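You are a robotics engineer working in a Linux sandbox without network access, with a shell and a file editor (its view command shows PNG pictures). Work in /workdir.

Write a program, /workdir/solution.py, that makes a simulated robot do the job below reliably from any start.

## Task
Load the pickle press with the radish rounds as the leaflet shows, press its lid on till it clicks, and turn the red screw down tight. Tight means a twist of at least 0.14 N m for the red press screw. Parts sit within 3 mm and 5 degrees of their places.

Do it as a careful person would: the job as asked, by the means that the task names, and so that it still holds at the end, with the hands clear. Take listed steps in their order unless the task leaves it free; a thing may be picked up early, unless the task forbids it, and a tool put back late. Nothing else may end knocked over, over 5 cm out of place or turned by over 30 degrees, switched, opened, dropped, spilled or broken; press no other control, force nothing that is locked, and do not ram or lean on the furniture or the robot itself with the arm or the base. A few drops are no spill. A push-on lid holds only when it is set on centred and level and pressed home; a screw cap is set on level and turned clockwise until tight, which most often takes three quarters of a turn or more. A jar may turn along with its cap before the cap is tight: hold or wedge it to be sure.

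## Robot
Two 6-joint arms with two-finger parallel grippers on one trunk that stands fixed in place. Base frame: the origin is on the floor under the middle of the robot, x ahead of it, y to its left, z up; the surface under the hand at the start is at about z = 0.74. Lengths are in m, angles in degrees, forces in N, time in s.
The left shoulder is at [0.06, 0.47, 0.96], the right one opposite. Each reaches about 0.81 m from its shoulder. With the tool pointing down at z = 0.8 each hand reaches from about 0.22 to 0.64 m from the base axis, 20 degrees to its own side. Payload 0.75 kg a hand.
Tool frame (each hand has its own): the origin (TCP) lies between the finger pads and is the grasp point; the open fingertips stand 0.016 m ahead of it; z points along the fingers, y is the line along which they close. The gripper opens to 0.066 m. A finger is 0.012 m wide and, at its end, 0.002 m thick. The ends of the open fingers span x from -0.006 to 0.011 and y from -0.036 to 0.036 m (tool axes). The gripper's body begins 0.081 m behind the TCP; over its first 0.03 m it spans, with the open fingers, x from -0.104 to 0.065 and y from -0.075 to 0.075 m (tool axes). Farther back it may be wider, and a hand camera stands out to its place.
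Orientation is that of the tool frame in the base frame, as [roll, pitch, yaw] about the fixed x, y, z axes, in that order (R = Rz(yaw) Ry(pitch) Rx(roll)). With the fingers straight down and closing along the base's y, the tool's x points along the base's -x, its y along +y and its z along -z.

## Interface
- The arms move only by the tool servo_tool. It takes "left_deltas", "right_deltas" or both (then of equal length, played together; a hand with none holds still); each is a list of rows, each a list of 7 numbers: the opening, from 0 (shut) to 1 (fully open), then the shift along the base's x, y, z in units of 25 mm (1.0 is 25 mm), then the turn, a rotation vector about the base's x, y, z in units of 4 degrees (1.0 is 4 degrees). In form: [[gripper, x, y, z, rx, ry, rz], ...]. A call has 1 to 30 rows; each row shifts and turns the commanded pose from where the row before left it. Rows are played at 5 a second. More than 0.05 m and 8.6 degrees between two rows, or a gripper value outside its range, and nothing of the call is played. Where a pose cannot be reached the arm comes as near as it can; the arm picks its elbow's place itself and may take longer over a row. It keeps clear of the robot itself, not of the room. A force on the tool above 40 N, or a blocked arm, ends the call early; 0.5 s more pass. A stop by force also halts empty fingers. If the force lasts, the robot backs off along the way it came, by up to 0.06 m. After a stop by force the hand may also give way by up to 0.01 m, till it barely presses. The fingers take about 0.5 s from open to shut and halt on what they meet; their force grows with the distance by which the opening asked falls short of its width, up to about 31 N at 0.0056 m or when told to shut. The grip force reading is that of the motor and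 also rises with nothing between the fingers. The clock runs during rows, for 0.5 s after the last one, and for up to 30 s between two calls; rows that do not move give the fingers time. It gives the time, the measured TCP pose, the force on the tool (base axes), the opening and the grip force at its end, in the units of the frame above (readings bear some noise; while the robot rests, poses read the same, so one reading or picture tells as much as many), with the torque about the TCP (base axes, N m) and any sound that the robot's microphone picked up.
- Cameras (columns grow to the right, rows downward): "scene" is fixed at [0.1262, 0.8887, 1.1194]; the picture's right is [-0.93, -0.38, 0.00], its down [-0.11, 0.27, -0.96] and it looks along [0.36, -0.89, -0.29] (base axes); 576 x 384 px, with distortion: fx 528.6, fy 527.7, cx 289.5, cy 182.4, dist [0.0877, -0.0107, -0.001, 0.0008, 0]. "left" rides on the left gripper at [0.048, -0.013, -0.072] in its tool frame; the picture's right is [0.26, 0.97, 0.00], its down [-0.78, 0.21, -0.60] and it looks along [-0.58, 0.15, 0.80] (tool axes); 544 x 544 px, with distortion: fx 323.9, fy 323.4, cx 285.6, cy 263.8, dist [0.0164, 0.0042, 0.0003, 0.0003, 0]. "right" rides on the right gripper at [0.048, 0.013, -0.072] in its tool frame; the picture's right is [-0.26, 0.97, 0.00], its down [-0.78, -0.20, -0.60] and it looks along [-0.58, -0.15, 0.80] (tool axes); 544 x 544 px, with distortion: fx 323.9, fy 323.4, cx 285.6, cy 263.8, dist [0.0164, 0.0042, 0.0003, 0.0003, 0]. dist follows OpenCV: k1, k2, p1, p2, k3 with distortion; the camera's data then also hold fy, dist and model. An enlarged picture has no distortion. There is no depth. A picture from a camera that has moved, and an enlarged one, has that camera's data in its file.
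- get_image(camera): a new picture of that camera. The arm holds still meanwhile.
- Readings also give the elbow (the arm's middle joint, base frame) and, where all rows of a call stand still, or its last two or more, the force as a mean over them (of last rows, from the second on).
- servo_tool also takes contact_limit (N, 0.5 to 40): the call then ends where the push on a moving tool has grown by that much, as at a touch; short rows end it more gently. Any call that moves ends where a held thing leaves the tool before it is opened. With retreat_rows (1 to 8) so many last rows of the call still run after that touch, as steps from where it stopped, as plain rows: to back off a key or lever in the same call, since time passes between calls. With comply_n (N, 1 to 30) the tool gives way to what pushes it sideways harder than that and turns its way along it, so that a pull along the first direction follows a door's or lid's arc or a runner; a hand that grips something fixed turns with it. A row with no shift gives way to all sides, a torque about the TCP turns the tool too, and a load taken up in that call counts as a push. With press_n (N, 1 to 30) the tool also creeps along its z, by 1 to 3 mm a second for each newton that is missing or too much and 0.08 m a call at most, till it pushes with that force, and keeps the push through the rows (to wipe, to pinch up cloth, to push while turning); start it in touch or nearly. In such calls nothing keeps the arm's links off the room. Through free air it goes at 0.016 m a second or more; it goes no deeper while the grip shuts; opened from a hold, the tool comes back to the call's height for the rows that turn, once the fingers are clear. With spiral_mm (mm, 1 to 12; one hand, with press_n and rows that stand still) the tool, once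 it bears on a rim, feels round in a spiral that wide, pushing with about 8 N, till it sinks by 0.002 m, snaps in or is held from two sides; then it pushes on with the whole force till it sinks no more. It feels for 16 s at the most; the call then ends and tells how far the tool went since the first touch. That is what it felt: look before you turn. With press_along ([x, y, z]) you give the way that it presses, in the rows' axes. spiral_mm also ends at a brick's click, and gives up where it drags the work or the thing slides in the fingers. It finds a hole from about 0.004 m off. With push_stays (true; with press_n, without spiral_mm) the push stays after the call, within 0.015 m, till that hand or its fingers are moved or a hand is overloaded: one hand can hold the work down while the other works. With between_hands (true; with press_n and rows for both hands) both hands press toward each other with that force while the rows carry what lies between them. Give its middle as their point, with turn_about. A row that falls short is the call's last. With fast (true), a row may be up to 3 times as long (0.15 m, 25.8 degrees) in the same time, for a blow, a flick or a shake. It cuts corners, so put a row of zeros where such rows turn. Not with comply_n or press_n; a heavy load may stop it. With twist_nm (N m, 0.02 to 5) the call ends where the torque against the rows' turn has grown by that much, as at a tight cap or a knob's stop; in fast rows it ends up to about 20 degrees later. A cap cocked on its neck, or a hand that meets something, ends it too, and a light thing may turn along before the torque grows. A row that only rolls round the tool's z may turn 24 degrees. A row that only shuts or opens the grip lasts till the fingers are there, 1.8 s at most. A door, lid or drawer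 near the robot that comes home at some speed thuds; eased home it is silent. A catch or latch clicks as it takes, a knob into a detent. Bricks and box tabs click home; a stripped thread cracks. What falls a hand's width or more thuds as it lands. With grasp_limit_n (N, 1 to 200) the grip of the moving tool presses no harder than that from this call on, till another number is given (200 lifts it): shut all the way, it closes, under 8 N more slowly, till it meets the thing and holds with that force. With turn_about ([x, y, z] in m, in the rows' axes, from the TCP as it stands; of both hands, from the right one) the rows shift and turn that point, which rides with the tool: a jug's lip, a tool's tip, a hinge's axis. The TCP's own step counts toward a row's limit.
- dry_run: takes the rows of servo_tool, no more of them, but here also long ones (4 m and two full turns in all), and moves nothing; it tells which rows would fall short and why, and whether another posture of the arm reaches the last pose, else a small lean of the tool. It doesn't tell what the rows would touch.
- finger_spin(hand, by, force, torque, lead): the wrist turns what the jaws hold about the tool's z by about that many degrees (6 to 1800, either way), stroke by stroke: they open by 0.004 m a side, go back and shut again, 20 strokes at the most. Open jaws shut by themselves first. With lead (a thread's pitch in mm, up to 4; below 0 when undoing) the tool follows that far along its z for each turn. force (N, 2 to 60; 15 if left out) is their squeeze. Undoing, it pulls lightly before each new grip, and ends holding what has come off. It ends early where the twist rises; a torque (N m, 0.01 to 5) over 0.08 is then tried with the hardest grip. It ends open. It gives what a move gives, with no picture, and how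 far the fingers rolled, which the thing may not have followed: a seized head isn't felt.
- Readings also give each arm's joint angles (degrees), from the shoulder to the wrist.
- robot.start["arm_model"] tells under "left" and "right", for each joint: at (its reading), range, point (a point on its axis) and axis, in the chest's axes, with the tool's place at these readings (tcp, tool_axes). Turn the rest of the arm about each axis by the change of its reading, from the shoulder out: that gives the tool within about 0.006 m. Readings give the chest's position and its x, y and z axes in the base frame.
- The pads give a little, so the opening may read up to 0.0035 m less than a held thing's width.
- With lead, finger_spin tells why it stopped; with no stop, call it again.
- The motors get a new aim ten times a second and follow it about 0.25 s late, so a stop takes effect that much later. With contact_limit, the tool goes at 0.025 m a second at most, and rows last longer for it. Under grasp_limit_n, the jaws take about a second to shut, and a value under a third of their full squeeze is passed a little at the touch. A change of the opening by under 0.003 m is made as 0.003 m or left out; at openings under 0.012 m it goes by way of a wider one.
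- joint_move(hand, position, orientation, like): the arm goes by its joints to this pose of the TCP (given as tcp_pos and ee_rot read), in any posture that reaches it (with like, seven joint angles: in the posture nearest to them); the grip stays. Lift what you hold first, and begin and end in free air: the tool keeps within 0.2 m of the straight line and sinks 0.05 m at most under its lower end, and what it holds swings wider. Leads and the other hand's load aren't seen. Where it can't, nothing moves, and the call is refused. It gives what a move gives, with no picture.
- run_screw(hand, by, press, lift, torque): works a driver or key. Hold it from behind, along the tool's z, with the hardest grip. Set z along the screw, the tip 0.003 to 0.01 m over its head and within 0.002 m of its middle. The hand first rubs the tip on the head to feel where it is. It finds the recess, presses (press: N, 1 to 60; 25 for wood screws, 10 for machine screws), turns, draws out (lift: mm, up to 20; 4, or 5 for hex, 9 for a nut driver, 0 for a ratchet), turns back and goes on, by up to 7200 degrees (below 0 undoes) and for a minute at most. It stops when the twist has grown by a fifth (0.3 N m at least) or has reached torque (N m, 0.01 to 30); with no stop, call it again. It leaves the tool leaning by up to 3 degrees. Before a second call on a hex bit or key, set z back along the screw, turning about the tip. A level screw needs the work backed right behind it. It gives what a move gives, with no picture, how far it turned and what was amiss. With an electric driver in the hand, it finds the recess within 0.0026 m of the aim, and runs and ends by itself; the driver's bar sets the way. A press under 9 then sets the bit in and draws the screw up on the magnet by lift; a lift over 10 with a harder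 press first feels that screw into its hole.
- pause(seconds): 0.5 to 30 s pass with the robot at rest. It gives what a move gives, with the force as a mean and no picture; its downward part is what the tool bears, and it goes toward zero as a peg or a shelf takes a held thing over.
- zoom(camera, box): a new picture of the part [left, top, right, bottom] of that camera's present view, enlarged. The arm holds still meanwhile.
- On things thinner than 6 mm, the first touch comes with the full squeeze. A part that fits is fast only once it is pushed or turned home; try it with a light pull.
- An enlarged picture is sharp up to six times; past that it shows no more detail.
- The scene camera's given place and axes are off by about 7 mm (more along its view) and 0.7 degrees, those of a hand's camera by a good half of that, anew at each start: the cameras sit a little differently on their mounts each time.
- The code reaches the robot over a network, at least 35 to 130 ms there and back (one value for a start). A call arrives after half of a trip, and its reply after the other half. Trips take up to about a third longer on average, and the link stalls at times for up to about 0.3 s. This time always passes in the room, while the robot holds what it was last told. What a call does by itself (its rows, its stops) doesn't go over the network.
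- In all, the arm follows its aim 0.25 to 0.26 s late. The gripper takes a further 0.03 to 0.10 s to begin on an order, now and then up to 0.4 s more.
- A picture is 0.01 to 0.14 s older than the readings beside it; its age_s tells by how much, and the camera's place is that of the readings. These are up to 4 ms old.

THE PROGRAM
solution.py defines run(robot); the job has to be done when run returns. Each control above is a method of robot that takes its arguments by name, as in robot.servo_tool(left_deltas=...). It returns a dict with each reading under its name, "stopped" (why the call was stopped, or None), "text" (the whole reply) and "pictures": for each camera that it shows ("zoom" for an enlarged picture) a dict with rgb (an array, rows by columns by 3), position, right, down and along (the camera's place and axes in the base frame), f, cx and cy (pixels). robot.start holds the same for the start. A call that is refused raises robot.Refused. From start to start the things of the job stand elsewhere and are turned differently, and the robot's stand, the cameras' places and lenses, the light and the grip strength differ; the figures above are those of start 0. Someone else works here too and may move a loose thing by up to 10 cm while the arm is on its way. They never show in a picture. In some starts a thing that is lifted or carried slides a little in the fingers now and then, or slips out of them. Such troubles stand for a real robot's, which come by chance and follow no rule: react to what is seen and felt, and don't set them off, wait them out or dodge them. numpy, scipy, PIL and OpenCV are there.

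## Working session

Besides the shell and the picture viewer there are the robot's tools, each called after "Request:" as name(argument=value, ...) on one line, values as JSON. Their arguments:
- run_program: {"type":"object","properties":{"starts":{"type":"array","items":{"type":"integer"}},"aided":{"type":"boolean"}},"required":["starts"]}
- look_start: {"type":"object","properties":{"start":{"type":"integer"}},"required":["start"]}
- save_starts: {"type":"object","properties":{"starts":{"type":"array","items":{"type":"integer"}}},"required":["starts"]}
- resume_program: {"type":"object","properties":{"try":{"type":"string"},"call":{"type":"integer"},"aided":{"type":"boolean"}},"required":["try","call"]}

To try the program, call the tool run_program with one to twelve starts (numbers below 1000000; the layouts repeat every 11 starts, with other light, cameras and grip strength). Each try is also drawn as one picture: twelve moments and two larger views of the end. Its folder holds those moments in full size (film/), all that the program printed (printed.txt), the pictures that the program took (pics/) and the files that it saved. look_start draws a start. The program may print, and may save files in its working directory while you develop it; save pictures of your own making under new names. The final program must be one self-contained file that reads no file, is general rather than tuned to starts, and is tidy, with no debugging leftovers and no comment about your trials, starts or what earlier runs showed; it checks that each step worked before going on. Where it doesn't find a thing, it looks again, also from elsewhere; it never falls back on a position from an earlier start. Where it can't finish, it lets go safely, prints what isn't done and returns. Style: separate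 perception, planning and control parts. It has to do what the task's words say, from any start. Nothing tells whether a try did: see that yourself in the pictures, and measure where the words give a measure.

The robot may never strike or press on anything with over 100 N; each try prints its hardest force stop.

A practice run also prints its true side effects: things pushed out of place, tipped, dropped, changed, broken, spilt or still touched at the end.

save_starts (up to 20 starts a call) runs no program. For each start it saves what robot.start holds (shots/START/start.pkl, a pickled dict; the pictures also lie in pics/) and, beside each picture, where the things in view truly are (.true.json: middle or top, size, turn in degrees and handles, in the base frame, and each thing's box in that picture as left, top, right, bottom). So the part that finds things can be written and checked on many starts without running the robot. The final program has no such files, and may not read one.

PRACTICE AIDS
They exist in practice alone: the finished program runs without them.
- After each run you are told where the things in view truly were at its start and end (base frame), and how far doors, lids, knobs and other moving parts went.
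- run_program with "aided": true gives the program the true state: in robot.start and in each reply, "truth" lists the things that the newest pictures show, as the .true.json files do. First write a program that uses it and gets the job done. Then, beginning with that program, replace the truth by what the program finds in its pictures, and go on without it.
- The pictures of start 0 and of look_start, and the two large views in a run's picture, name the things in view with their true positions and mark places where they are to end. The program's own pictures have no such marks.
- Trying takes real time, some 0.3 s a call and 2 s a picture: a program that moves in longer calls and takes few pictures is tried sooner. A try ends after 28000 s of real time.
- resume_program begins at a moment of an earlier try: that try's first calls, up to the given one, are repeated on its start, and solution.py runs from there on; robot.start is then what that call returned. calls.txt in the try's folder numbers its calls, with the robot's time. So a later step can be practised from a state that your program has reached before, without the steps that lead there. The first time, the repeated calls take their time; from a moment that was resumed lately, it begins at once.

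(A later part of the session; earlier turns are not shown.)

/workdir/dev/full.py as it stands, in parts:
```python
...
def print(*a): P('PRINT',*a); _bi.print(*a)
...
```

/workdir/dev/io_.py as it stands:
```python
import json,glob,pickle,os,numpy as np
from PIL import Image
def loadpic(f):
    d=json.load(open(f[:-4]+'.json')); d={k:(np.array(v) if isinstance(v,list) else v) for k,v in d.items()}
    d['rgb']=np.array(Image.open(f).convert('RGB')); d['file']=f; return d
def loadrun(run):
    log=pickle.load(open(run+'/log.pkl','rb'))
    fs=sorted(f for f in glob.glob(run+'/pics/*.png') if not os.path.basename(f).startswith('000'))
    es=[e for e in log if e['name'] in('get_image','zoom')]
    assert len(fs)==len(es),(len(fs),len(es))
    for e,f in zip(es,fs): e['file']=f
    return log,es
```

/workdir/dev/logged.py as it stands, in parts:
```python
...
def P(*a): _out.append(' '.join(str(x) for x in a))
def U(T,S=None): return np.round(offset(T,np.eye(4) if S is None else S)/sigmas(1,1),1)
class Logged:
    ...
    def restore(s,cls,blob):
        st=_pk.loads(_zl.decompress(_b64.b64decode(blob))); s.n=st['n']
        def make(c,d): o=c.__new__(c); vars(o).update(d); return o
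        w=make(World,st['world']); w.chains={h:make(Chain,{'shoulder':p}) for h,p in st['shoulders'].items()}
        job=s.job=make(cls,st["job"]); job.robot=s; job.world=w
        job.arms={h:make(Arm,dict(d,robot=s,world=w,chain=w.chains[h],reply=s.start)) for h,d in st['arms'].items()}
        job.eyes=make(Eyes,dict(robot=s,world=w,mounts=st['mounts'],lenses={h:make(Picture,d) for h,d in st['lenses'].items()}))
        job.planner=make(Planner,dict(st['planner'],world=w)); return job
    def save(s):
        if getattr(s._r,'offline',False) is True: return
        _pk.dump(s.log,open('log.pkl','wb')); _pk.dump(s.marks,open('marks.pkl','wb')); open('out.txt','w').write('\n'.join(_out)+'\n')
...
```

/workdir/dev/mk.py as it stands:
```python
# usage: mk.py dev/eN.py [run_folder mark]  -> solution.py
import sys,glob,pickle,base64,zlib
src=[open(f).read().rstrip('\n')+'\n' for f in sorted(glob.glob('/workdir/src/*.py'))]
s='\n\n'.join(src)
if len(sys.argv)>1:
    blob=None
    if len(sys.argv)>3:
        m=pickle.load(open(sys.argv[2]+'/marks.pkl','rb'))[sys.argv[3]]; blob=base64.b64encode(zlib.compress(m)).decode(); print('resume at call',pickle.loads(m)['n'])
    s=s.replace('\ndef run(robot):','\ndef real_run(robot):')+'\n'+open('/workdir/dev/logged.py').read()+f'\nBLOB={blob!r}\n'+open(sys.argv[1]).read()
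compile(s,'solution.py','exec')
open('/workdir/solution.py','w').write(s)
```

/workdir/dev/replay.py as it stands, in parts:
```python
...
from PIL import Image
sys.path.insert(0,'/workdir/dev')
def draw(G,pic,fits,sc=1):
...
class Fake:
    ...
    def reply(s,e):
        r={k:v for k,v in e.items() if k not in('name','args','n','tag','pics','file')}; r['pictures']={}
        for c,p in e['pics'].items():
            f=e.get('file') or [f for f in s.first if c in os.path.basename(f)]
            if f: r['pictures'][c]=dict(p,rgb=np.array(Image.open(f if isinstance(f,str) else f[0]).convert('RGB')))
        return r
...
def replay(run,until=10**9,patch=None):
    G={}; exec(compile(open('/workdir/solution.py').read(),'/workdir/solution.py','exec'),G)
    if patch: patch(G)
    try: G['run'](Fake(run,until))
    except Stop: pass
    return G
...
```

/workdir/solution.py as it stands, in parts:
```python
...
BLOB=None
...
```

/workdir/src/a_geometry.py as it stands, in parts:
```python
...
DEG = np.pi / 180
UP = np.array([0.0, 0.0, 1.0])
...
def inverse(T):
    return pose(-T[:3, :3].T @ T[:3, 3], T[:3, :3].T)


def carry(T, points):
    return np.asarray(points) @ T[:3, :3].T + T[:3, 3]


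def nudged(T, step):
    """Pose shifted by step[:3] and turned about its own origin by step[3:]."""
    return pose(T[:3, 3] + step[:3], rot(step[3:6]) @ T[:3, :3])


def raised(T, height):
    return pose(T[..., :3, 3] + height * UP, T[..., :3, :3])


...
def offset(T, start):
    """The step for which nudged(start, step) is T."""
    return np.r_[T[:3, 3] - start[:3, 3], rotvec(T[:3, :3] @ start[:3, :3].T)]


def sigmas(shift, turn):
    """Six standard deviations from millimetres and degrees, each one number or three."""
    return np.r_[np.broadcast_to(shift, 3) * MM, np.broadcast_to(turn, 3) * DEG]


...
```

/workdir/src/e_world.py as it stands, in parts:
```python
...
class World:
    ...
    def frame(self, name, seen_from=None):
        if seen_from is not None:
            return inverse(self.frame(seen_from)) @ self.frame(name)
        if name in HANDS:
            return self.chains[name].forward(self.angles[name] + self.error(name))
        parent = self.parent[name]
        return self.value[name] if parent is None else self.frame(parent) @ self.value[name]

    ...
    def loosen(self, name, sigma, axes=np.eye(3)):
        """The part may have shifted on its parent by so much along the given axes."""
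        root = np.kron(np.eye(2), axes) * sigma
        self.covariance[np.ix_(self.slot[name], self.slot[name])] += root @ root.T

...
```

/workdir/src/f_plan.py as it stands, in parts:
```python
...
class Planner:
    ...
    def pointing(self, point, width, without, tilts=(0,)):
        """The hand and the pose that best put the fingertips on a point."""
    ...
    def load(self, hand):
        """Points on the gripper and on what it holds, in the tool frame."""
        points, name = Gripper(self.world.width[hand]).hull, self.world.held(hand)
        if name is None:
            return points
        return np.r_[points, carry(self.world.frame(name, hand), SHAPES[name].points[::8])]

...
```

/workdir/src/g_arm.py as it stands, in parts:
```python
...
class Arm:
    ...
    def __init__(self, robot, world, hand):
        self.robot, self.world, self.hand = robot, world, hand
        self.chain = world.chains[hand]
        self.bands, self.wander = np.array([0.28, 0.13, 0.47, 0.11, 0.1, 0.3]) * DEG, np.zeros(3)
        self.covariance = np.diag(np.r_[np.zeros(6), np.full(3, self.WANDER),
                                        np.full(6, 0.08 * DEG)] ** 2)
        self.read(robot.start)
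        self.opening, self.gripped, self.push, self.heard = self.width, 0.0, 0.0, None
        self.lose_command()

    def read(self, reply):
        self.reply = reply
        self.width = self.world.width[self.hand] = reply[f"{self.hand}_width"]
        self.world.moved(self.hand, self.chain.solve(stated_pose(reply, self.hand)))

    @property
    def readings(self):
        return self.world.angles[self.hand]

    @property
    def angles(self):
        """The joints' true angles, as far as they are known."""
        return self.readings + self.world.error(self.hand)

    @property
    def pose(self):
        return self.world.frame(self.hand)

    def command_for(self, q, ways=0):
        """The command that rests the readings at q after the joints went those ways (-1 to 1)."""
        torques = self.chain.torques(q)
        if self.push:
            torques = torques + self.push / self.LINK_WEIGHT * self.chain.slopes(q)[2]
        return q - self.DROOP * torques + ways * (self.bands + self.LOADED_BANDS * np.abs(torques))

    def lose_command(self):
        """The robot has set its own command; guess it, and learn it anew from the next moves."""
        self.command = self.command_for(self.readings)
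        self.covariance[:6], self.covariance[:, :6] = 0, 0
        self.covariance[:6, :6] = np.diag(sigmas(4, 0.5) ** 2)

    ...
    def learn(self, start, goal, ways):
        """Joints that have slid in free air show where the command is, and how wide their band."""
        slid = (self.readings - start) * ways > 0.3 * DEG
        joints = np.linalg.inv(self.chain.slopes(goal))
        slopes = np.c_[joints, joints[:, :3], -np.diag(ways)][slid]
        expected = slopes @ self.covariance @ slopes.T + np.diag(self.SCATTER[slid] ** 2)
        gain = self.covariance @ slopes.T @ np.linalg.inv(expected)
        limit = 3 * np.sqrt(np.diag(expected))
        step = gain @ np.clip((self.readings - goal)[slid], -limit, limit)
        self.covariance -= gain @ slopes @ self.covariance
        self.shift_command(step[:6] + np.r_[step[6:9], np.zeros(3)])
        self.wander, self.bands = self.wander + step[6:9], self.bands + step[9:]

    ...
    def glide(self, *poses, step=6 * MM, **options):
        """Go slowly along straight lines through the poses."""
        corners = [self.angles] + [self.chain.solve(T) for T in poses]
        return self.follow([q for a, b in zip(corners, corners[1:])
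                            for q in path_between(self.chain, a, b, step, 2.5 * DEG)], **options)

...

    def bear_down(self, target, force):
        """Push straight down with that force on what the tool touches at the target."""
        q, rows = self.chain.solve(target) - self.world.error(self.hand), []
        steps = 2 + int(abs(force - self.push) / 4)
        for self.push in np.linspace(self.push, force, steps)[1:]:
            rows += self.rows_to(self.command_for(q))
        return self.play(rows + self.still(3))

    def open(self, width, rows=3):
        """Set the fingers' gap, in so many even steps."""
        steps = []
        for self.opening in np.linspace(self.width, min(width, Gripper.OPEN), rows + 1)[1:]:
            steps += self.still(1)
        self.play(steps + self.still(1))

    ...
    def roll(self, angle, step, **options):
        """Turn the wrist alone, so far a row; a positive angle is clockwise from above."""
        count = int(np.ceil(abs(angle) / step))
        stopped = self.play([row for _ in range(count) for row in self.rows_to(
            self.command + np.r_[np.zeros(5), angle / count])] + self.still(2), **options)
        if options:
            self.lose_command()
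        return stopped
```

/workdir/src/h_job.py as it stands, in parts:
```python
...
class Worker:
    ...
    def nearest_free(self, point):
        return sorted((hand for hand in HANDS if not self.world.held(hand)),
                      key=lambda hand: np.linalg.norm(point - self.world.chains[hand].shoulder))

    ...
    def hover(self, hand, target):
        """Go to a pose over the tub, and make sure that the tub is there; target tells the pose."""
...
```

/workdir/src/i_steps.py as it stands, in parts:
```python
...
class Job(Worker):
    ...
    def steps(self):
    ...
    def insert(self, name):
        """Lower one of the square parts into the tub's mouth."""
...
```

View /workdir/tmp/m.png

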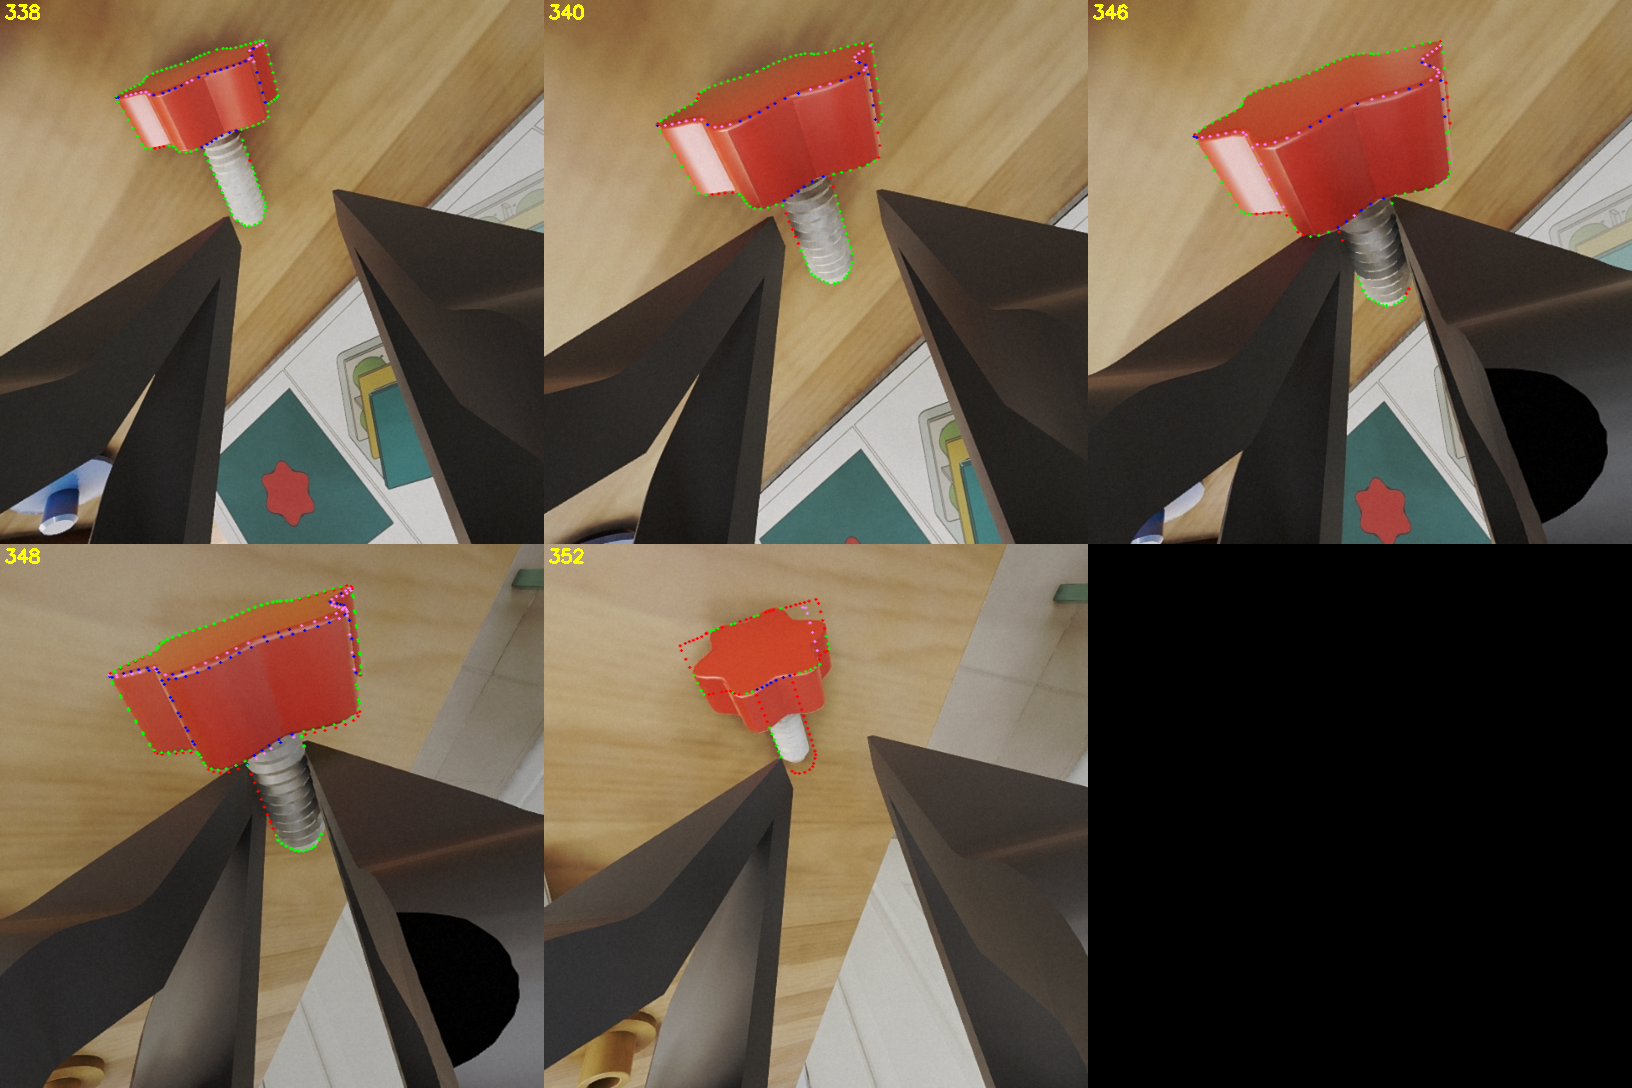

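```bash
cd /workdir && export OMP_NUM_THREADS=1 && cat > dev/rad1.py <<'EOF'
import sys; sys.path.insert(0,'/workdir/dev')
from replay import *
def patch(G):
    W=G['Worker']; rel=W.release; ins=W.inspect; st={}
    MM=1e-3;DEG=np.pi/180
    def release(s,hand,name,grip,parent):
        if 'radish' in name:
            w=s.world; T=w.frame(name,'tub'); H=w.frame(hand,'tub'); st[name]=(T,H,w.frame(hand,name),s.arms[hand].gripped)
        return rel(s,hand,name,grip,parent)
    def inspect(s,hand,names):
        r=ins(s,hand,names); n=names[0]
        if n in st:
            T,H,g,wd=st.pop(n); F=s.world.frame(n,'tub'); q=np.sign(F[:2,3])*0.028
            lean=G['tilt_of'](T); d=G['unit'](T[:2,2]); 
            # axes: u=closing line (sign toward lean), v
            u=G['unit'](H[:2,1]); u*=np.sign(u@d) if lean>3*DEG else -np.sign(u@q); v=G['unit'](H[:2,0]-u*(u@H[:2,0]))
            mid=G['carry'](T,[0,0,0.012])
            low=(G['carry'](T,G['ring'](G['circle'](19.2),2)*MM))[:,2].min()
            rack=s.world.frame('rack','tub')[:2,3]
            f=lambda a:np.round(np.array([a@u,a@v])/MM,1)
            print(n,hand,'q',np.sign(q),'u',np.round(u,2),'lean %.0f leandir·v %.2f'%(lean/DEG,d@v),'tool tilt %.0f'%(np.arcsin(H[:2,2]@v)/DEG),'low %.1f'%(low/MM),'mid',f(mid[:2]-q),'final',f(F[:2,3]-q),'moved',f(F[:2,3]-mid[:2]),'rack',f(rack),'z %.1f'%(F[2,3]/MM),r[n],flush=True)
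        return r
    W.release=release; W.inspect=inspect
G=replay(sys.argv[1],int(sys.argv[2]),patch)
EOF
for s in 0 3 5 7; do grep "MARK insert plate" runs/027_start$s/out.txt; done
(python3 dev/rad1.py runs/027_start0 330 > tmp/r0.txt; python3 dev/rad1.py runs/027_start3 340 > tmp/r3.txt) & (python3 dev/rad1.py runs/027_start5 263 > tmp/r5.txt; python3 dev/rad1.py runs/027_start7 263 > tmp/r7.txt); wait; cat tmp/r0.txt tmp/r3.txt tmp/r5.txt tmp/r7.txt | grep "^radish"
```

```text
MARK insert plate call 309
MARK insert plate call 283
MARK insert plate call 263
MARK insert plate call 272
radish 4 left q [ 1. -1.] u [-0.02  1.  ] lean 19 leandir·v 0.02 tool tilt -5 low 17.3 mid [ 5.2 -1. ] final [ 2.5 -2. ] moved [-2.7 -1. ] rack [-0.5 -0.1] z 10.4 True
radish 2 left q [-1. -1.] u [-0.34  0.94] lean 13 leandir·v -0.00 tool tilt 30 low 17.4 mid [ 2.5 -0.8] final [-1.2 -1.3] moved [-3.7 -0.5] rack [-0.7  0.1] z 10.5 True
radish 1 left q [-1.  1.] u [ 0.19 -0.98] lean 16 leandir·v -0.00 tool tilt -10 low 18.5 mid [5.4 0.2] final [2.7 0.6] moved [-2.7  0.4] rack [ 0.7 -0.1] z 10.5 True
radish 3 left q [1. 1.] u [ 0.14 -0.99] lean 16 leandir·v -0.02 tool tilt -15 low 16.0 mid [4.1 0.2] final [0.6 0.3] moved [-3.5  0.1] rack [ 0.9 -0.1] z 10.4 True
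radish 4 left q [-1. -1.] u [-0.44  0.9 ] lean 16 leandir·v 0.12 tool tilt -38 low 17.0 mid [ 3.3 -0.3] final [-1.  -1.4] moved [-4.3 -1.2] rack [-1.3  0.5] z 10.4 True
radish 3 left q [1. 1.] u [ 0.16 -0.99] lean 16 leandir·v -0.00 tool tilt -19 low 18.2 mid [4.1 0.2] final [ 2.6 -0.6] moved [-1.6 -0.8] rack [ 1.  -0.9] z 10.4 True
radish 1 left q [ 1. -1.] u [0.02 1.  ] lean 16 leandir·v 0.03 tool tilt -6 low 18.3 mid [ 2.8 -0.9] final [ 0.2 -1. ] moved [-2.6 -0.1] rack [-0.2 -1.3] z 10.4 True
radish 2 left q [-1.  1.] u [ 0.4  -0.92] lean 19 leandir·v 0.00 tool tilt -9 low 17.3 mid [5.4 0.1] final [ 3.8 -1.4] moved [-1.5 -1.6] rack [ 0.7 -1.2] z 10.4 True
radish 4 right q [ 1. -1.] u [0.19 0.98] lean 16 leandir·v 0.01 tool tilt -21 low 17.3 mid [ 4.9 -1. ] final [ 3.3 -2.5] moved [-1.6 -1.4] rack [ 1.2 -0.8] z 10.4 True
radish 2 right q [1. 1.] u [ 0.02 -1.  ] lean 16 leandir·v 0.02 tool tilt -4 low 16.3 mid [ 3.9 -0.4] final [ 1.8 -1.5] moved [-2.1 -1.1] rack [-1.1 -1.1] z 10.4 True
radish 3 right q [-1. -1.] u [0.16 0.99] lean 16 leandir·v 0.05 tool tilt -10 low 16.2 mid [ 3.8 -0.4] final [ 0.5 -1.2] moved [-3.3 -0.8] rack [ 1.4 -0.7] z 10.4 True
radish 1 right q [-1.  1.] u [-0.01 -1.  ] lean 16 leandir·v 0.04 tool tilt -0 low 16.4 mid [ 4.3 -0.5] final [ 1.4 -1.5] moved [-2.9 -1. ] rack [-1.3 -0.9] z 10.4 True
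radish 3 right q [-1.  1.] u [0.99 0.14] lean 15 leandir·v 0.03 tool tilt -25 low 17.8 mid [ 4.4 -0.4] final [ 2.7 -1.5] moved [-1.7 -1.1] rack [ 0.2 -0.8] z 10.5 True
radish 2 right q [1. 1.] u [-1.   -0.02] lean 16 leandir·v -0.02 tool tilt -5 low 17.4 mid [3.5 0.3] final [-0.   0.1] moved [-3.6 -0.2] rack [-0.1 -1. ] z 10.3 True
radish 4 right q [-1. -1.] u [0.98 0.18] lean 18 leandir·v 0.05 tool tilt -10 low 18.3 mid [5.3 0.1] final [3.4 0.1] moved [-1.9  0. ] rack [ 0.3 -0.9] z 10.5 True
radish 1 right q [ 1. -1.] u [-1.   -0.02] lean 16 leandir·v 0.01 tool tilt 0 low 17.7 mid [ 4.  -0.7] final [1.6 0. ] moved [-2.4  0.8] rack [-0.4 -1.1] z 10.4 True
```

```bash
cd /workdir && ls runs/027_start3/film; python3 -c "
from PIL import Image
im=Image.open('runs/027_start5/film.png'); print(im.size)
w,h=im.size; im.crop((0,int(h*0.58),w,h)).save('tmp/m.png')"; python3 -c "
import json,glob
for f in sorted(glob.glob('shots/0/pics/*scene*.true.json')):
    d=json.load(open(f)); print(json.dumps(d)[:3500])"
```

```text
00_0s.png
01_44s.png
02_95s.png
03_140s.png
04_204s.png
05_332s.png
06_460s.png
07_710s.png
08_832s.png
09_978s.png
10_1215s.png
11_1374s.png
(1280, 1000)
{"time_s": 0.0, "things": [{"name": "pickle press tub", "centre": [0.442, 0.082, 0.773], "size": [0.116, 0.116, 0.066], "yaw": -90.0, "tilt": 0, "foot_top_z": [0.74, 0.806], "box": [255, 190, 340, 256]}, {"name": "drain rack", "centre": [0.31, 0.095, 0.753], "size": [0.106, 0.106, 0.025], "yaw": -88.0, "tilt": 0, "foot_top_z": [0.74, 0.765], "box": [330, 229, 407, 271]}, {"name": "pressure plate", "centre": [0.314, 0.222, 0.751], "size": [0.105, 0.105, 0.022], "yaw": -88.0, "tilt": 0, "foot_top_z": [0.74, 0.762], "box": [299, 263, 389, 312]}, {"name": "radish round", "centre": [0.35, -0.068, 0.755], "size":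 [0.039, 0.039, 0.022], "yaw": -105.0, "tilt": 15, "foot_top_z": [0.738, 0.772], "box": [361, 202, 382, 217]}, {"name": "radish round", "centre": [0.576, 0.023, 0.751], "size": [0.039, 0.039, 0.022], "yaw": 79.0, "tilt": 0, "foot_top_z": [0.74, 0.762], "box": [236, 202, 256, 220]}, {"name": "radish round", "centre": [0.408, -0.05, 0.759], "size": [0.039, 0.039, 0.022], "yaw": -90.0, "tilt": 0, "foot_top_z": [0.748, 0.77], "box": [330, 198, 350, 215]}, {"name": "radish round", "centre": [0.58, -0.048, 0.751], "size": [0.039, 0.039, 0.022], "yaw": 79.0, "tilt": 0, "foot_top_z": [0.74, 0.762], "box": [250, 192, 269, 207]}, {"name": "pickle press lid", "centre": [0.455, 0.261, 0.757], "size": [0.116, 0.116, 0.034], "yaw": -86.0, "tilt": 0, "foot_top_z": [0.74, 0.774], "box": [191, 253, 295, 304]}, {"name": "red press screw", "centre": [0.598, 0.239, 0.761], "size": [0.048, 0.043, 0.056], "yaw": 84.0, "tilt": 90, "foot_top_z": [0.74, 0.783], "box": [148, 229, 187, 260]}, {"name": "steel tea infuser", "centre": [0.283, -0.13, 0.762], "size": [0.056, 0.055, 0.044], "yaw": -90.0, "tilt": 0, "foot_top_z": [0.74, 0.784], "box": [397, 186, 427, 214]}, {"name": "tea ball", "centre": [0.353, -0.13, 0.751], "size": [0.028, 0.028, 0.023], "yaw": -90.0, "tilt": 0, "foot_top_z": [0.74, 0.763], "box": [370, 195, 383, 206]}, {"name": "radish dish", "centre": [0.395, -0.025, 0.744], "size": [0.054, 0.27, 0.008], "yaw": -90.0, "tilt": 0, "foot_top_z": [0.74, 0.748], "box": [273, 204, 415, 236]}, {"name": "blue guest cup", "centre": [0.423, -0.13, 0.773], "size": [0.056, 0.056, 0.066], "yaw": -90.0, "tilt": 0, "foot_top_z": [0.74, 0.806], "box": [330, 168, 358, 204]}, {"name": "wooden saucer", "centre": [0.523, -0.13, 0.746], "size": [0.084, 0.084, 0.012], "yaw": -90.0, "tilt": 0, "foot_top_z":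 [0.74, 0.752], "box": [280, 185, 319, 201]}, {"name": "screw holder", "centre": [0.565, 0.17, 0.755], "size": [0.052, 0.052, 0.03], "yaw": -90.0, "tilt": 0, "foot_top_z": [0.74, 0.77], "box": [197, 227, 228, 253]}, {"name": "pink napkin", "centre": [0.367, -0.33, 0.746], "corners": [[0.253, -0.239, 0.744], [0.266, -0.483, 0.753], [0.505, -0.31, 0.752], [0.502, -0.224, 0.744]], "top_z": 0.76, "own_corners": [[0.253, -0.239, 0.744], [0.266, -0.483, 0.753], [0.369, -0.256, 0.745], [0.502, -0.224, 0.744]], "lies_open": 0.66, "box": [323, 161, 443, 195]}]}
```

View /workdir/tmp/m.png

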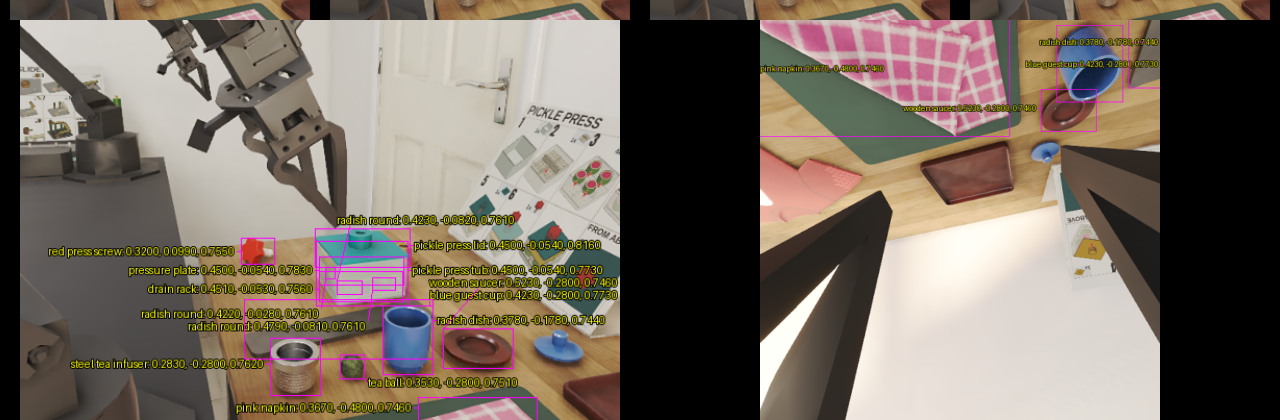

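```bash
cd /workdir && sed -n '/MARK tighten/,$p' runs/027_start0/out.txt | cut -c1-200 | grep -v "sees \(radish\|rack\|plate\|tub\)" | head -64; python3 - <<'EOF'
import pickle,numpy as np
L=pickle.load(open('/workdir/runs/027_start0/log.pkl','rb'))
for e in L[414:450]:
    a=e['args']; h='left' if 'left_deltas' in a else 'right' if 'right_deltas' in a else None
    if h: 
        d=np.array(a[h+'_deltas']); print(e['n'],len(d),np.round(d[:,1:4].sum(0)*25,1),{k:v for k,v in a.items() if 'deltas' not in k},np.round(np.array(e[h+'_tcp_pos'])*1000,1),e[h+'_ee_rot'],e[h+'_force'],e[h+'_wrist_torque'][2],e[h+'_width'])
EOF
```

```text
MARK tighten screw call 413
    [416] left sees lid: True 114/114 s=5 [ 0.3 -0.3  0.1  0.4 -0.  -0.1]
    [416] left sees screw: True 83/84 s=3 [ 0.4  0.  -0.4  0.  -0.3 -0.3]
[421]   bear 20.0 None [-2.7, 3.3, 19.0] [-0.1  2.1 -1.5]
[423]   roll 289 155 None 0.17 [-5.2, 3.1, 17.6] z 107.6 tub [442.5  93.2  -0.5]
    [429] left sees lid: True 112/113 s=3 [ 1.1  0.5  0.4  0.3 -0.  -0.1]
    [429] left sees screw: True 88/88 s=2 [-0.1 -0.  -0.4 -0.  -0.2 -0.1]
[435]   bear 20.0 None [-3.4, 5.0, 18.8] [ 0.8 -0.7 -0.4]
[437]   roll 300 154 None 0.1 [5.2, -4.0, 18.8] z 106.2 tub [441.2  93.8  -0.5]
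    [443] left sees lid: True 117/117 s=2 [ 0.1  0.1 -0.   0.2 -0.2  0. ]
    [443] left sees screw: True 88/88 s=1 [-0.2 -0.  -0.3 -0.  -0.1 -0. ]
[453]   bear 20.0 None [-2.8, 3.0, 19.5] [-0.5 -3.4  0.9]
[455]   roll 300 154 None 0.1 [11.0, -9.9, 17.8] z 104.7 tub [440.9  94.1  -0.6]
    [461] left sees lid: True 116/117 s=4 [ 2.8 -1.2 -0.9  0.2 -0.6  0.7]
    [461] left sees screw: True 82/82 s=0 [-0.  -0.1 -0.2  0.   0.1 -0.3]
[471]   bear 20.0 None [-2.2, 2.8, 19.2] [-2.  -1.2 -1. ]
[473]   roll 301 155 None 0.11 [3.2, -2.1, 17.6] z 103.2 tub [438.4  92.5  -1.5]
    [479] left sees lid: True 112/113 s=5 [ 3.6 -0.3 -0.1  0.2 -0.  -0. ]
    [479] left sees screw: True 80/80 s=0 [ 0.  -0.  -0.2 -0.   0.  -0.1]
[484]   bear 20.0 None [-0.5, 1.1, 20.8] [-0.2  0.2  0.1]
[486]   roll 301 154 None 0.13 [2.9, -3.4, 19.7] z 101.6 tub [435.   91.9  -1.5]
    [492] left sees lid: True 107/107 s=2 [ 1.2  0.1  0.2  0.1 -0.4  0.3]
    [492] left sees screw: True 85/85 s=1 [ 0.  -0.  -0.1  0.  -0.1 -0.2]
[502]   bear 20.0 None [0.7, -0.4, 18.8] [-1.6 -0.5  0.8]
[504]   roll 301 154 None 0.15 [-2.4, 2.4, 16.1] z 100.1 tub [433.5  92.   -1.9]
    [510] left sees lid: True 122/124 s=3 [ 2.8  0.1  0.1  0.2  0.  -0.1]
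    [510] left sees screw: True 83/83 s=0 [-0.   0.  -0.3 -0.1  0.1 -0.1]
[520]   bear 20.0 None [-3.2, 2.6, 22.4] [-1.  -4.   3.1]
[522]   roll 301 155 None 0.11 [-1.7, 4.4, 17.8] z 98.6 tub [430.8  91.9  -1.9]
    [528] left sees lid: True 118/119 s=4 [ 3.5 -0.3 -0.2  0.1 -0.4  0.4]
    [528] left sees screw: True 87/87 s=1 [-0.  -0.1 -0.2 -0.   0.7 -0.9]
[538]   bear 20.0 None [-1.8, 2.4, 18.6] [-2.2 -2.3  1. ]
  [539] servo_tool {'stopped': 'stopped in row 12 (left hand): the torque grew by the amount asked; the commanded pose is now the measured one', 'stopped in row 12 (left hand)': 'the torque grew by th
[539]   roll 301 -68 stopped in row 12 (left hand): the torque grew by the amount asked; the commanded pose is now the measured one -0.29 [-3.5, 2.0, 0.5] z 97.1 tub [427.5  91.3  -2.4]
[540]   bear 20.0 None [-1.6, 1.9, -0.7] [-0.1 -0.2 -0. ]
[543]   roll 40 -27 None 0.23 [-10.2, 9.2, 1.9] z 97.1 tub [427.5  91.3  -2.4]
    [548] left sees lid: False 4/152 s=1 [ 1.2  0.5 -0.2 -0.   0.9 -1.4]
    [548] left sees screw: True 67/67 s=22 [ 0.9 -3.1 -7.   0.7  0.7 -1.5]
PRINT the screw or the lid is not where it was; trying again
[548] LET_GO
    [550] left sees lid: False 6/134 s=3 [ 1.9  0.2 -0.3  0.1 -1.5  2.1]
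    [550] left sees screw: True 81/82 s=10 [ 0.1  0.2 -2.7  0.7  0.1 -0. ]
    [552] right sees lid: False 3/132 s=2 [ 0.   1.1  0.4 -0.4 -3.1  2.1]
    [553] right sees lid: False 6/152 s=2 [-3.4  3.4  1.6 -0.1  0.5 -0.4]
[554] RELOCATE_TUB
    [558] left sees lid: True 105/105 s=10 [ 1.1  0.  -0.4 -1.  -1.7 -0.7]
    [558] left sees screw: False 5/37 s=4 [-1.3  0.8  0.2  0.   0.2 -0.4]
    [560] left sees lid: True 128/128 s=16 [-0.8  0.5 -4.1  1.1 -0.4 -0.1]
    [560] left sees screw: False 12/84 s=13 [ 2.3 -1.8 -0.4 -0.2  0.4 -0.6]
[565]   bear 20.0 None [3.6, -3.2, 22.1] [1.5 0.7 0.6]
  [566] servo_tool {'stopped': 'stopped in row 2 (left hand): the torque grew by the amount asked; the commanded pose is now the measured one', 'stopped in row 2 (left hand)': 'the torque grew by the 
[566]   roll 274 -117 stopped in row 2 (left hand): the torque grew by the amount asked; the commanded pose is now the measured one -0.4 [-1.5, 2.5, 0.2] z 97.7 tub [426.6  84.2 -32.3]
[567]   bear 20.0 None [-1.6, 1.4, 0.0] [0.1 0.  0. ]
[570]   roll 40 -77 None 0.1 [-5.8, 4.0, -0.7] z 97.7 tub [426.6  84.2 -32.3]
    [575] left sees lid: False 6/137 s=3 [ 1.4 -2.  -2.4  0.1  0.7 -1. ]
    [575] left sees screw: False 8/68 s=6 [-3.4 -2.3  0.6  0.6 -1.5  2.5]
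PRINT the screw or the lid is not where it was; trying again
[575] LET_GO
    [577] left sees lid: False 4/133 s=1 [-0.5  0.3 -0.2  0.  -1.3  1.7]
    [577] left sees screw: False 19/82 s=3 [ 2.  -1.2 -1.1 -0.3 -3.7  4.1]
    [579] right sees lid: False 4/115 s=2 [ 0.7 -2.5 -2.   0.1 -0.3  0.3]
    [580] right sees lid: False 4/115 s=3 [-8.1 -1.9 -1.6  0.3  0.5 -0.4]
[581] RELOCATE_TUB
    [585] left sees lid: True 111/111 s=11 [-0.8 -0.8  1.3 -0.2  1.7  0.9]
414 30 [28.4  3.8  6.7] {} [440.2  86.5 897.4] [179.5, -1.3, -91.8] [12.3, -12.7, 0.0] -0.14 0.0657
415 4 [ -0.9  -2.  -20.9] {} [441.9  86.2 881.4] [179.5, -1.0, -91.6] [1.4, -2.1, -1.0] -0.06 0.0657
417 8 [ -1.3   0.1 -23. ] {} [439.2  88.1 860.1] [179.4, -1.0, -91.3] [1.3, -1.1, 0.1] -0.02 0.0657
418 4 [ 0.3  0.7 -1.7] {} [438.7  88.8 856.6] [179.4, -1.0, -91.3] [9.3, -8.3, -0.6] 0.01 0.0657
419 4 [ 0.3 -0.1 -0.3] {} [438.2  88.4 855.8] [179.3, -1.1, -91.2] [5.4, -6.5, -0.5] 0.08 0.0657
420 3 [0. 0. 0.] {'grasp_limit_n': 200} [437.7  89.5 855.8] [179.2, -0.9, -91.2] [-0.5, 0.7, -0.4] -0.01 0.0465
421 9 [ -8.8   7.7 -34.6] {} [438.5  89.5 855.4] [179.4, -0.9, -91.3] [-2.7, 3.3, 19.0] -0.04 0.0465
422 30 [0. 0. 0.] {'twist_nm': 0.12} [437.8  88.6 854.3] [179.9, 0.9, 62.1] [2.0, -2.0, 19.9] 0.15 0.0465
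423 14 [0. 0. 0.] {'twist_nm': 0.12} [437.3  89.2 853.9] [179.1, 0.3, -20.7] [-5.2, 3.1, 17.6] 0.17 0.0465
424 9 [ 8.  -8.3 33.5] {} [437.   89.  854.2] [179.1, 0.5, -20.8] [-2.7, 2.0, -0.4] 0.08 0.0465
425 4 [0. 0. 0.] {} [437.4  88.8 854.4] [179.0, 0.3, -20.8] [3.1, -3.6, -0.4] -0.01 0.0653
426 6 [-0.1 -0.4 12.7] {} [436.6  88.4 869.3] [178.8, 0.3, -21.1] [-8.3, 6.4, -2.5] 0.09 0.0653
427 30 [0. 0. 0.] {} [437.8  87.8 873.8] [-179.3, -0.9, -162.1] [-9.8, 9.2, -0.4] -0.13 0.0653
428 11 [0. 0. 0.] {} [438.1  86.  872.5] [179.6, -1.3, -96.3] [2.1, -1.1, 1.0] -0.08 0.0653
430 11 [  0.5  -1.7 -11.2] {} [439.3  85.5 858.6] [179.0, -1.2, -80.9] [1.6, -1.3, -0.3] -0.09 0.0653
431 4 [-0.8  0.9 -1.8] {} [438.6  86.3 854.5] [179.2, -1.4, -80.6] [6.7, -5.8, -0.9] -0.02 0.0653
432 4 [-0.7  0.5 -0.3] {} [438.3  86.8 855.6] [179.3, -1.4, -80.6] [8.4, -8.9, -0.2] -0.02 0.0653
433 4 [-0.2 -0.  -0.7] {} [437.8  87.6 855.9] [179.2, -1.1, -80.6] [1.0, -0.7, 0.5] -0.1 0.0653
434 3 [0. 0. 0.] {'grasp_limit_n': 200} [438.1  87.3 855.9] [179.3, -1.3, -80.6] [-0.9, 1.0, 0.0] -0.03 0.0465
435 9 [ -8.3   7.9 -32.9] {} [438.2  87.3 855.2] [179.3, -1.2, -80.6] [-3.4, 5.0, 18.8] -0.09 0.0465
436 30 [0. 0. 0.] {'twist_nm': 0.12} [438.6  89.9 854.1] [-179.8, 0.3, 70.8] [-3.6, 4.7, 20.6] 0.17 0.0465
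437 15 [0. 0. 0.] {'twist_nm': 0.12} [439.5  88.4 853.6] [179.0, -0.1, -20.3] [5.2, -4.0, 18.8] 0.1 0.0465
438 9 [ 8.1 -8.4 33.7] {} [439.   88.5 854.1] [179.0, -0.3, -20.5] [6.8, -5.5, -2.3] -0.11 0.0465
439 4 [0. 0. 0.] {} [436.9  89.3 853.8] [179.1, 0.3, -20.4] [-0.9, 0.4, -2.6] 0.1 0.066
440 6 [-2.6  0.8 12.2] {} [434.4  89.6 868.5] [178.9, 0.7, -20.5] [-3.4, 3.3, -2.0] 0.05 0.066
441 30 [0. 0. 0.] {} [433.8  88.3 872.4] [-179.9, -1.0, -156.3] [-8.5, 8.9, 0.1] -0.09 0.066
442 10 [0. 0. 0.] {} [435.1  85.1 872.8] [179.5, -1.4, -96.5] [4.9, -4.7, 1.8] -0.13 0.066
444 12 [  2.3  -2.9 -12. ] {} [433.6  86.3 853. ] [178.6, -0.8, -80.8] [3.3, -2.5, -2.0] 0.01 0.066
445 4 [-0.4 -0.6 -0.4] {} [435.2  85.2 857.9] [179.2, -1.4, -80.6] [-7.3, 8.0, -1.9] -0.02 0.066
446 5 [ 0.3 -0.4 -0.9] {} [434.5  85.5 855.6] [178.9, -1.1, -80.6] [-2.6, 3.8, -1.8] -0.04 0.066
447 4 [-0.1  0.1 -0.4] {} [435.6  84.8 855.5] [179.1, -1.4, -80.6] [-1.9, 1.8, -1.2] 0.0 0.066
448 4 [-0.3  0.3 -0.2] {} [434.5  85.6 854.6] [178.9, -1.2, -80.6] [-1.9, 2.9, -0.5] -0.02 0.066
449 4 [ 0.4 -0.4  0.3] {} [435.2  85.3 854.5] [179.1, -1.3, -80.6] [-1.1, 0.6, -2.6] -0.02 0.066
```

```bash
cd /workdir && export OMP_NUM_THREADS=1
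python3 - <<'EOF'
import re
p='src/g_arm.py'; s=open(p).read()
s=s.replace('''        """The robot has set its own command; guess it, and learn it anew from the next moves."""
        self.command = self.command_for(self.readings)
''','''        """The robot has set its own command; guess it, and learn it anew from the next moves."""
        self.push = 0.0
        self.command = self.command_for(self.readings)
''')
s=s.replace("self.opening, self.gripped, self.push, self.heard = self.width, 0.0, 0.0, None","self.opening, self.gripped, self.heard = self.width, 0.0, None")
s=s.replace('''        """Joints that have slid in free air show where the command is, and how wide their band."""
        slid = (self.readings - start) * ways > 0.3 * DEG
''','''        """Joints that slid in free air, or failed to, show the command's place and their band."""
        slid = np.maximum((self.readings - start) * ways, (goal - self.readings) * ways) > 0.3 * DEG
''')
s=s.replace('''    def bear_down(''','''    def slide(self, shift):
        """Move the tool sideways by that much, leading it as far as the friction demands."""
        aim = goal = nudged(self.pose, np.r_[shift, np.zeros(4)])
        for _ in range(8):
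            self.glide(aim, free=False)
            miss = offset(goal, self.pose)[:2]
            if np.linalg.norm(miss) < 0.7 * MM:
                break
            aim = nudged(aim, np.r_[0.6 * miss, np.zeros(4)])

    def bear_down(''')
s=s.replace('''        if options:
            self.lose_command()
        return stopped''','''        if options:
            self.covariance[:3, :3] += (0.7 * MM) ** 2 * np.eye(3)
        return stopped''')
s=s.replace('''    def command_for(''','''    @property
    def twist(self):
        """The torque of the wrist, clockwise from above."""
        return self.reply[f"{self.hand}_wrist_torque"][2]

    def command_for(''')
open(p,'w').write(s)
EOF
cat > tmp/x.py <<'EOF'
def experiment(R):
    job=R.restore(Job,BLOB); w=job.world
    def state(name):
        job.inspect(job.nearest_free(w.frame(name)[:3,3])[0],[name]); 
        return np.r_[U(w.frame(name,'tub'))[:2],U(w.frame('rack','tub'))[:2],U(w.frame('tub'))[:2]]
    for name,force,d in [('radish 1',4,(3,0)),('radish 1',6,(-3,0)),('radish 2',6,(0,3)),('radish 2',4,(0,-3)),('radish 3',5,(-2,2)),('radish 3',5,(2,-2)),('radish 4',5,(2,2)),('radish 4',5,(-2,-2))]:
        a=state(name); width=10*MM
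        hand,tool=job.planner.pointing(carry(w.frame(name),22*MM*UP),width,name,tilts=range(0,26,5))
        arm=job.arms[hand]; tool=inverse(w.frame('tub'))@tool; arm.opening=width
        job.hover(hand,lambda:raised(w.frame('tub')@tool,0.05))
        arm.glide(raised(w.frame('tub')@tool,0.005))
        arm.glide(w.frame('tub')@tool,free=False)
        arm.bear_down(arm.pose,force)
        p0=arm.pose; n0=R.n
        arm.slide(w.frame('tub')[:2,:2]@np.array(d)*MM)
        moved=w.frame('tub')[:2,:2].T@offset(arm.pose,p0)[:2]/MM; F=arm.reply[hand+'_force']; k=R.n-n0
        arm.bear_down(arm.pose,0.0)
        moved2=w.frame('tub')[:2,:2].T@offset(arm.pose,p0)[:2]/MM
        arm.glide(raised(arm.pose,0.05))
        w.loosen(name,sigmas((2,2,0),0)); w.loosen('rack',sigmas((.5,.5,0),0))
        b=state(name)
        P('RES',name,hand,force,d,'hand',moved,moved2,k,F,'radish,rack,tub',b-a)
EOF
cat dev/full.py tmp/x.py > tmp/e.py; python3 dev/mk.py tmp/e.py runs/027_start5 'insert plate'
```

```text
resume at call 263
```

Request:
resume_program(try="027_start5", call=263)

```text
start 5: the program ran to its end; ended at 710 s after 140 calls; force stops 0; side effects: none; picture: runs/028_start5/film.png
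truly, at the start (base frame, m): pickle press tub middle [0.453, -0.055, 0.773], turned -90.0 degrees; drain rack middle [0.312, -0.057, 0.753], turned -80.0 degrees; pressure plate middle [0.297, 0.082, 0.751], turned -99.0 degrees; radish round middle [0.317, -0.179, 0.759], turned 179.0 degrees; radish round middle [0.383, -0.182, 0.759], turned -9.0 degrees; radish round middle [0.56, -0.09, 0.751], turned 122.0 degrees; radish round middle [0.582, -0.16, 0.751], turned 82.0 degrees; pickle press lid middle [0.442, 0.088, 0.757], turned -92.0 degrees; red press screw middle [0.558, -0.029, 0.761], turned -121.0 degrees; blue guest cup middle [0.423, -0.28, 0.773], turned -90.0 degrees; tea ball middle [0.353, -0.28, 0.751], turned -90.0 degrees; steel tea infuser middle [0.283, -0.28, 0.762], turned -90.0 degrees; radish dish middle [0.378, -0.178, 0.744], turned -84.0 degrees; wooden saucer middle [0.523, -0.28, 0.746], turned -90.0 degrees; screw holder middle [0.565, 0.02, 0.755], turned -90.0 degrees; pink napkin middle [0.367, -0.48, 0.746], its own corners [[0.253, -0.389, 0.744], [0.266, -0.633, 0.753], [0.369, -0.406, 0.745], [0.502, -0.374, 0.744]], 66% lying open
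truly, at the end (base frame, m): pickle press tub middle [0.452, -0.054, 0.773], turned -90.0 degrees; drain rack middle [0.451, -0.053, 0.756], turned -90.0 degrees; pressure plate middle [0.297, 0.082, 0.751], turned -99.0 degrees; radish round middle [0.418, -0.029, 0.761], turned 178.0 degrees; radish round middle [0.476, -0.027, 0.761], turned -105.0 degrees; radish round middle [0.476, -0.08, 0.761], turned 113.0 degrees; radish round middle [0.424, -0.08, 0.761], turned 35.0 degrees; pickle press lid middle [0.442, 0.088, 0.757], turned -92.0 degrees; red press screw middle [0.582, -0.084, 0.761], turned -123.0 degrees; radish dish middle [0.378, -0.178, 0.744], turned -84.0 degrees; screw holder middle [0.565, 0.02, 0.755], turned -90.0 degrees; blue guest cup middle [0.423, -0.28, 0.773], turned -90.0 degrees; tea ball middle [0.353, -0.28, 0.751], turned -90.0 degrees; steel tea infuser middle [0.283, -0.28, 0.762], turned -90.0 degrees; wooden saucer middle [0.523, -0.28, 0.746], turned -90.0 degrees; blue cup lid middle [0.62, -0.31, 0.755], turned -90.0 degrees
```

```bash
cd /workdir && grep "RES\|Trace\|Error" runs/028_start5/out.txt | cut -c1-200
```

```text
RES radish 1 right 4 (3, 0) hand [2.63 0.03] [ 1.52 -0.75] 4 [1.7, 3.6, 1.1] radish,rack,tub [ 1.8 -0.3  0.   0.   0.1 -0.2]
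RES radish 1 right 6 (-3, 0) hand [-3.47  1.3 ] [-3.97  1.12] 8 [7.5, 8.3, 3.7] radish,rack,tub [-5.7 -1.9  0.   0.  -0.6 -0.2]
RES radish 2 right 6 (0, 3) hand [-0.13  3.42] [-0.22  4.13] 5 [1.2, 0.2, 3.5] radish,rack,tub [-4.5  2.7 -0.5 -0.1  0.   0. ]
RES radish 2 right 4 (0, -3) hand [ 0.57 -2.76] [ 0.15 -3.45] 4 [-0.5, 0.4, 2.2] radish,rack,tub [ 0.3 -3.  -0.4  0.1  0.2 -0.1]
RES radish 3 right 5 (-2, 2) hand [-1.1   1.87] [-1.92  1.79] 8 [7.1, 7.5, 3.4] radish,rack,tub [ 0.8  1.5 -0.   0.   0.2  0.2]
RES radish 3 right 5 (2, -2) hand [ 2.01 -2.61] [ 1.09 -3.3 ] 4 [1.5, 0.6, 2.0] radish,rack,tub [-0.2 -0.2 -0.1  0.   0.   0.2]
RES radish 4 right 5 (2, 2) hand [1.68 2.21] [0.75 1.53] 2 [2.4, 2.1, 3.9] radish,rack,tub [2.1 3.1 0.  0.  0.5 0.2]
RES radish 4 right 5 (-2, -2) hand [-2.22 -1.39] [-2.53 -1.58] 1 [2.1, 0.9, 2.6] radish,rack,tub [-5.5 -2.9  0.1 -0.2  0.1 -0.1]
```

```bash
cd /workdir && export OMP_NUM_THREADS=1 && cat dev/lib.py | head -30; cat dev/t5.py | head -50
```

```text
import sys,pickle,json,time,glob,os
sys.path.insert(0,'/workdir/dev')
from PIL import Image
from io_ import loadpic
for f_ in sorted(glob.glob('/workdir/src/*.py')): exec(compile(open(f_).read(),f_,'exec'))
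np.set_printoptions(precision=2,suppress=True,linewidth=200)
def toolT(st,h): return pose(st[h+'_tcp_pos'],Rotation.from_euler('xyz',st[h+'_ee_rot'],degrees=True).as_matrix())
def loadlog(run):
    log=pickle.load(open(run+'/log.pkl','rb'))
    fs=sorted(f for f in glob.glob(run+'/pics/*.png') if not os.path.basename(f).startswith('000'))
    es=[e for e in log if e['name'] in('get_image','zoom')]
    for e,f in zip(es,fs): e['file']=f
    return log
def chains_of(st): return {h:Chain(st['arm_model'][h],st['chest position']) for h in HANDS}
exec(open('/workdir/dev/t3.py').read().split("if __name__=='__main__':\n  for L")[0])
L=5
for lid in (1,0):
    w=world_of(L); pl=Planner(w); tub=w.frame('tub')
    for n in ('rack','plate','lid')[:2+lid]: pl.vacant.append(w.frame(n)[:2,3]); w.value[n]=tub@pose(LEVELS[n]*UP)
    for n in RADISHES: w.forget(n)
    S=w.frame('screw'); print(S[:3,3]*1000,S[:3,2],tub[:3,3]*1000,yaw_of(tub)/DEG)
    for kind in ('screw','shank','faces'):
        g=GRIPS[kind]; tools=(S@pose(rotation=rz(HEADINGS*DEG))@grasps_of(g)[:,None])
        for h in HANDS:
            st_=pl.strain(h,tools); s2=pl.strain(h,raised(tools,.08)); ok=np.isfinite(st_)
            if not ok.any(): continue
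            room=np.full(ok.shape,-99.); room[ok]=pl.clearance(tools[ok],(g.width+14)*MM,'screw')/MM
            for k in np.argsort(-room.ravel())[:3]:
                i,j=np.unravel_index(k,room.shape); T=tools[i,j]
                print(kind,h,g.tilts[i],HEADINGS[j],'room %.1f strain %.1f %.1f'%(room[i,j],st_[i,j],s2[i,j]),T[:3,2],(w.chains[h].solve(T)/DEG).round())
```

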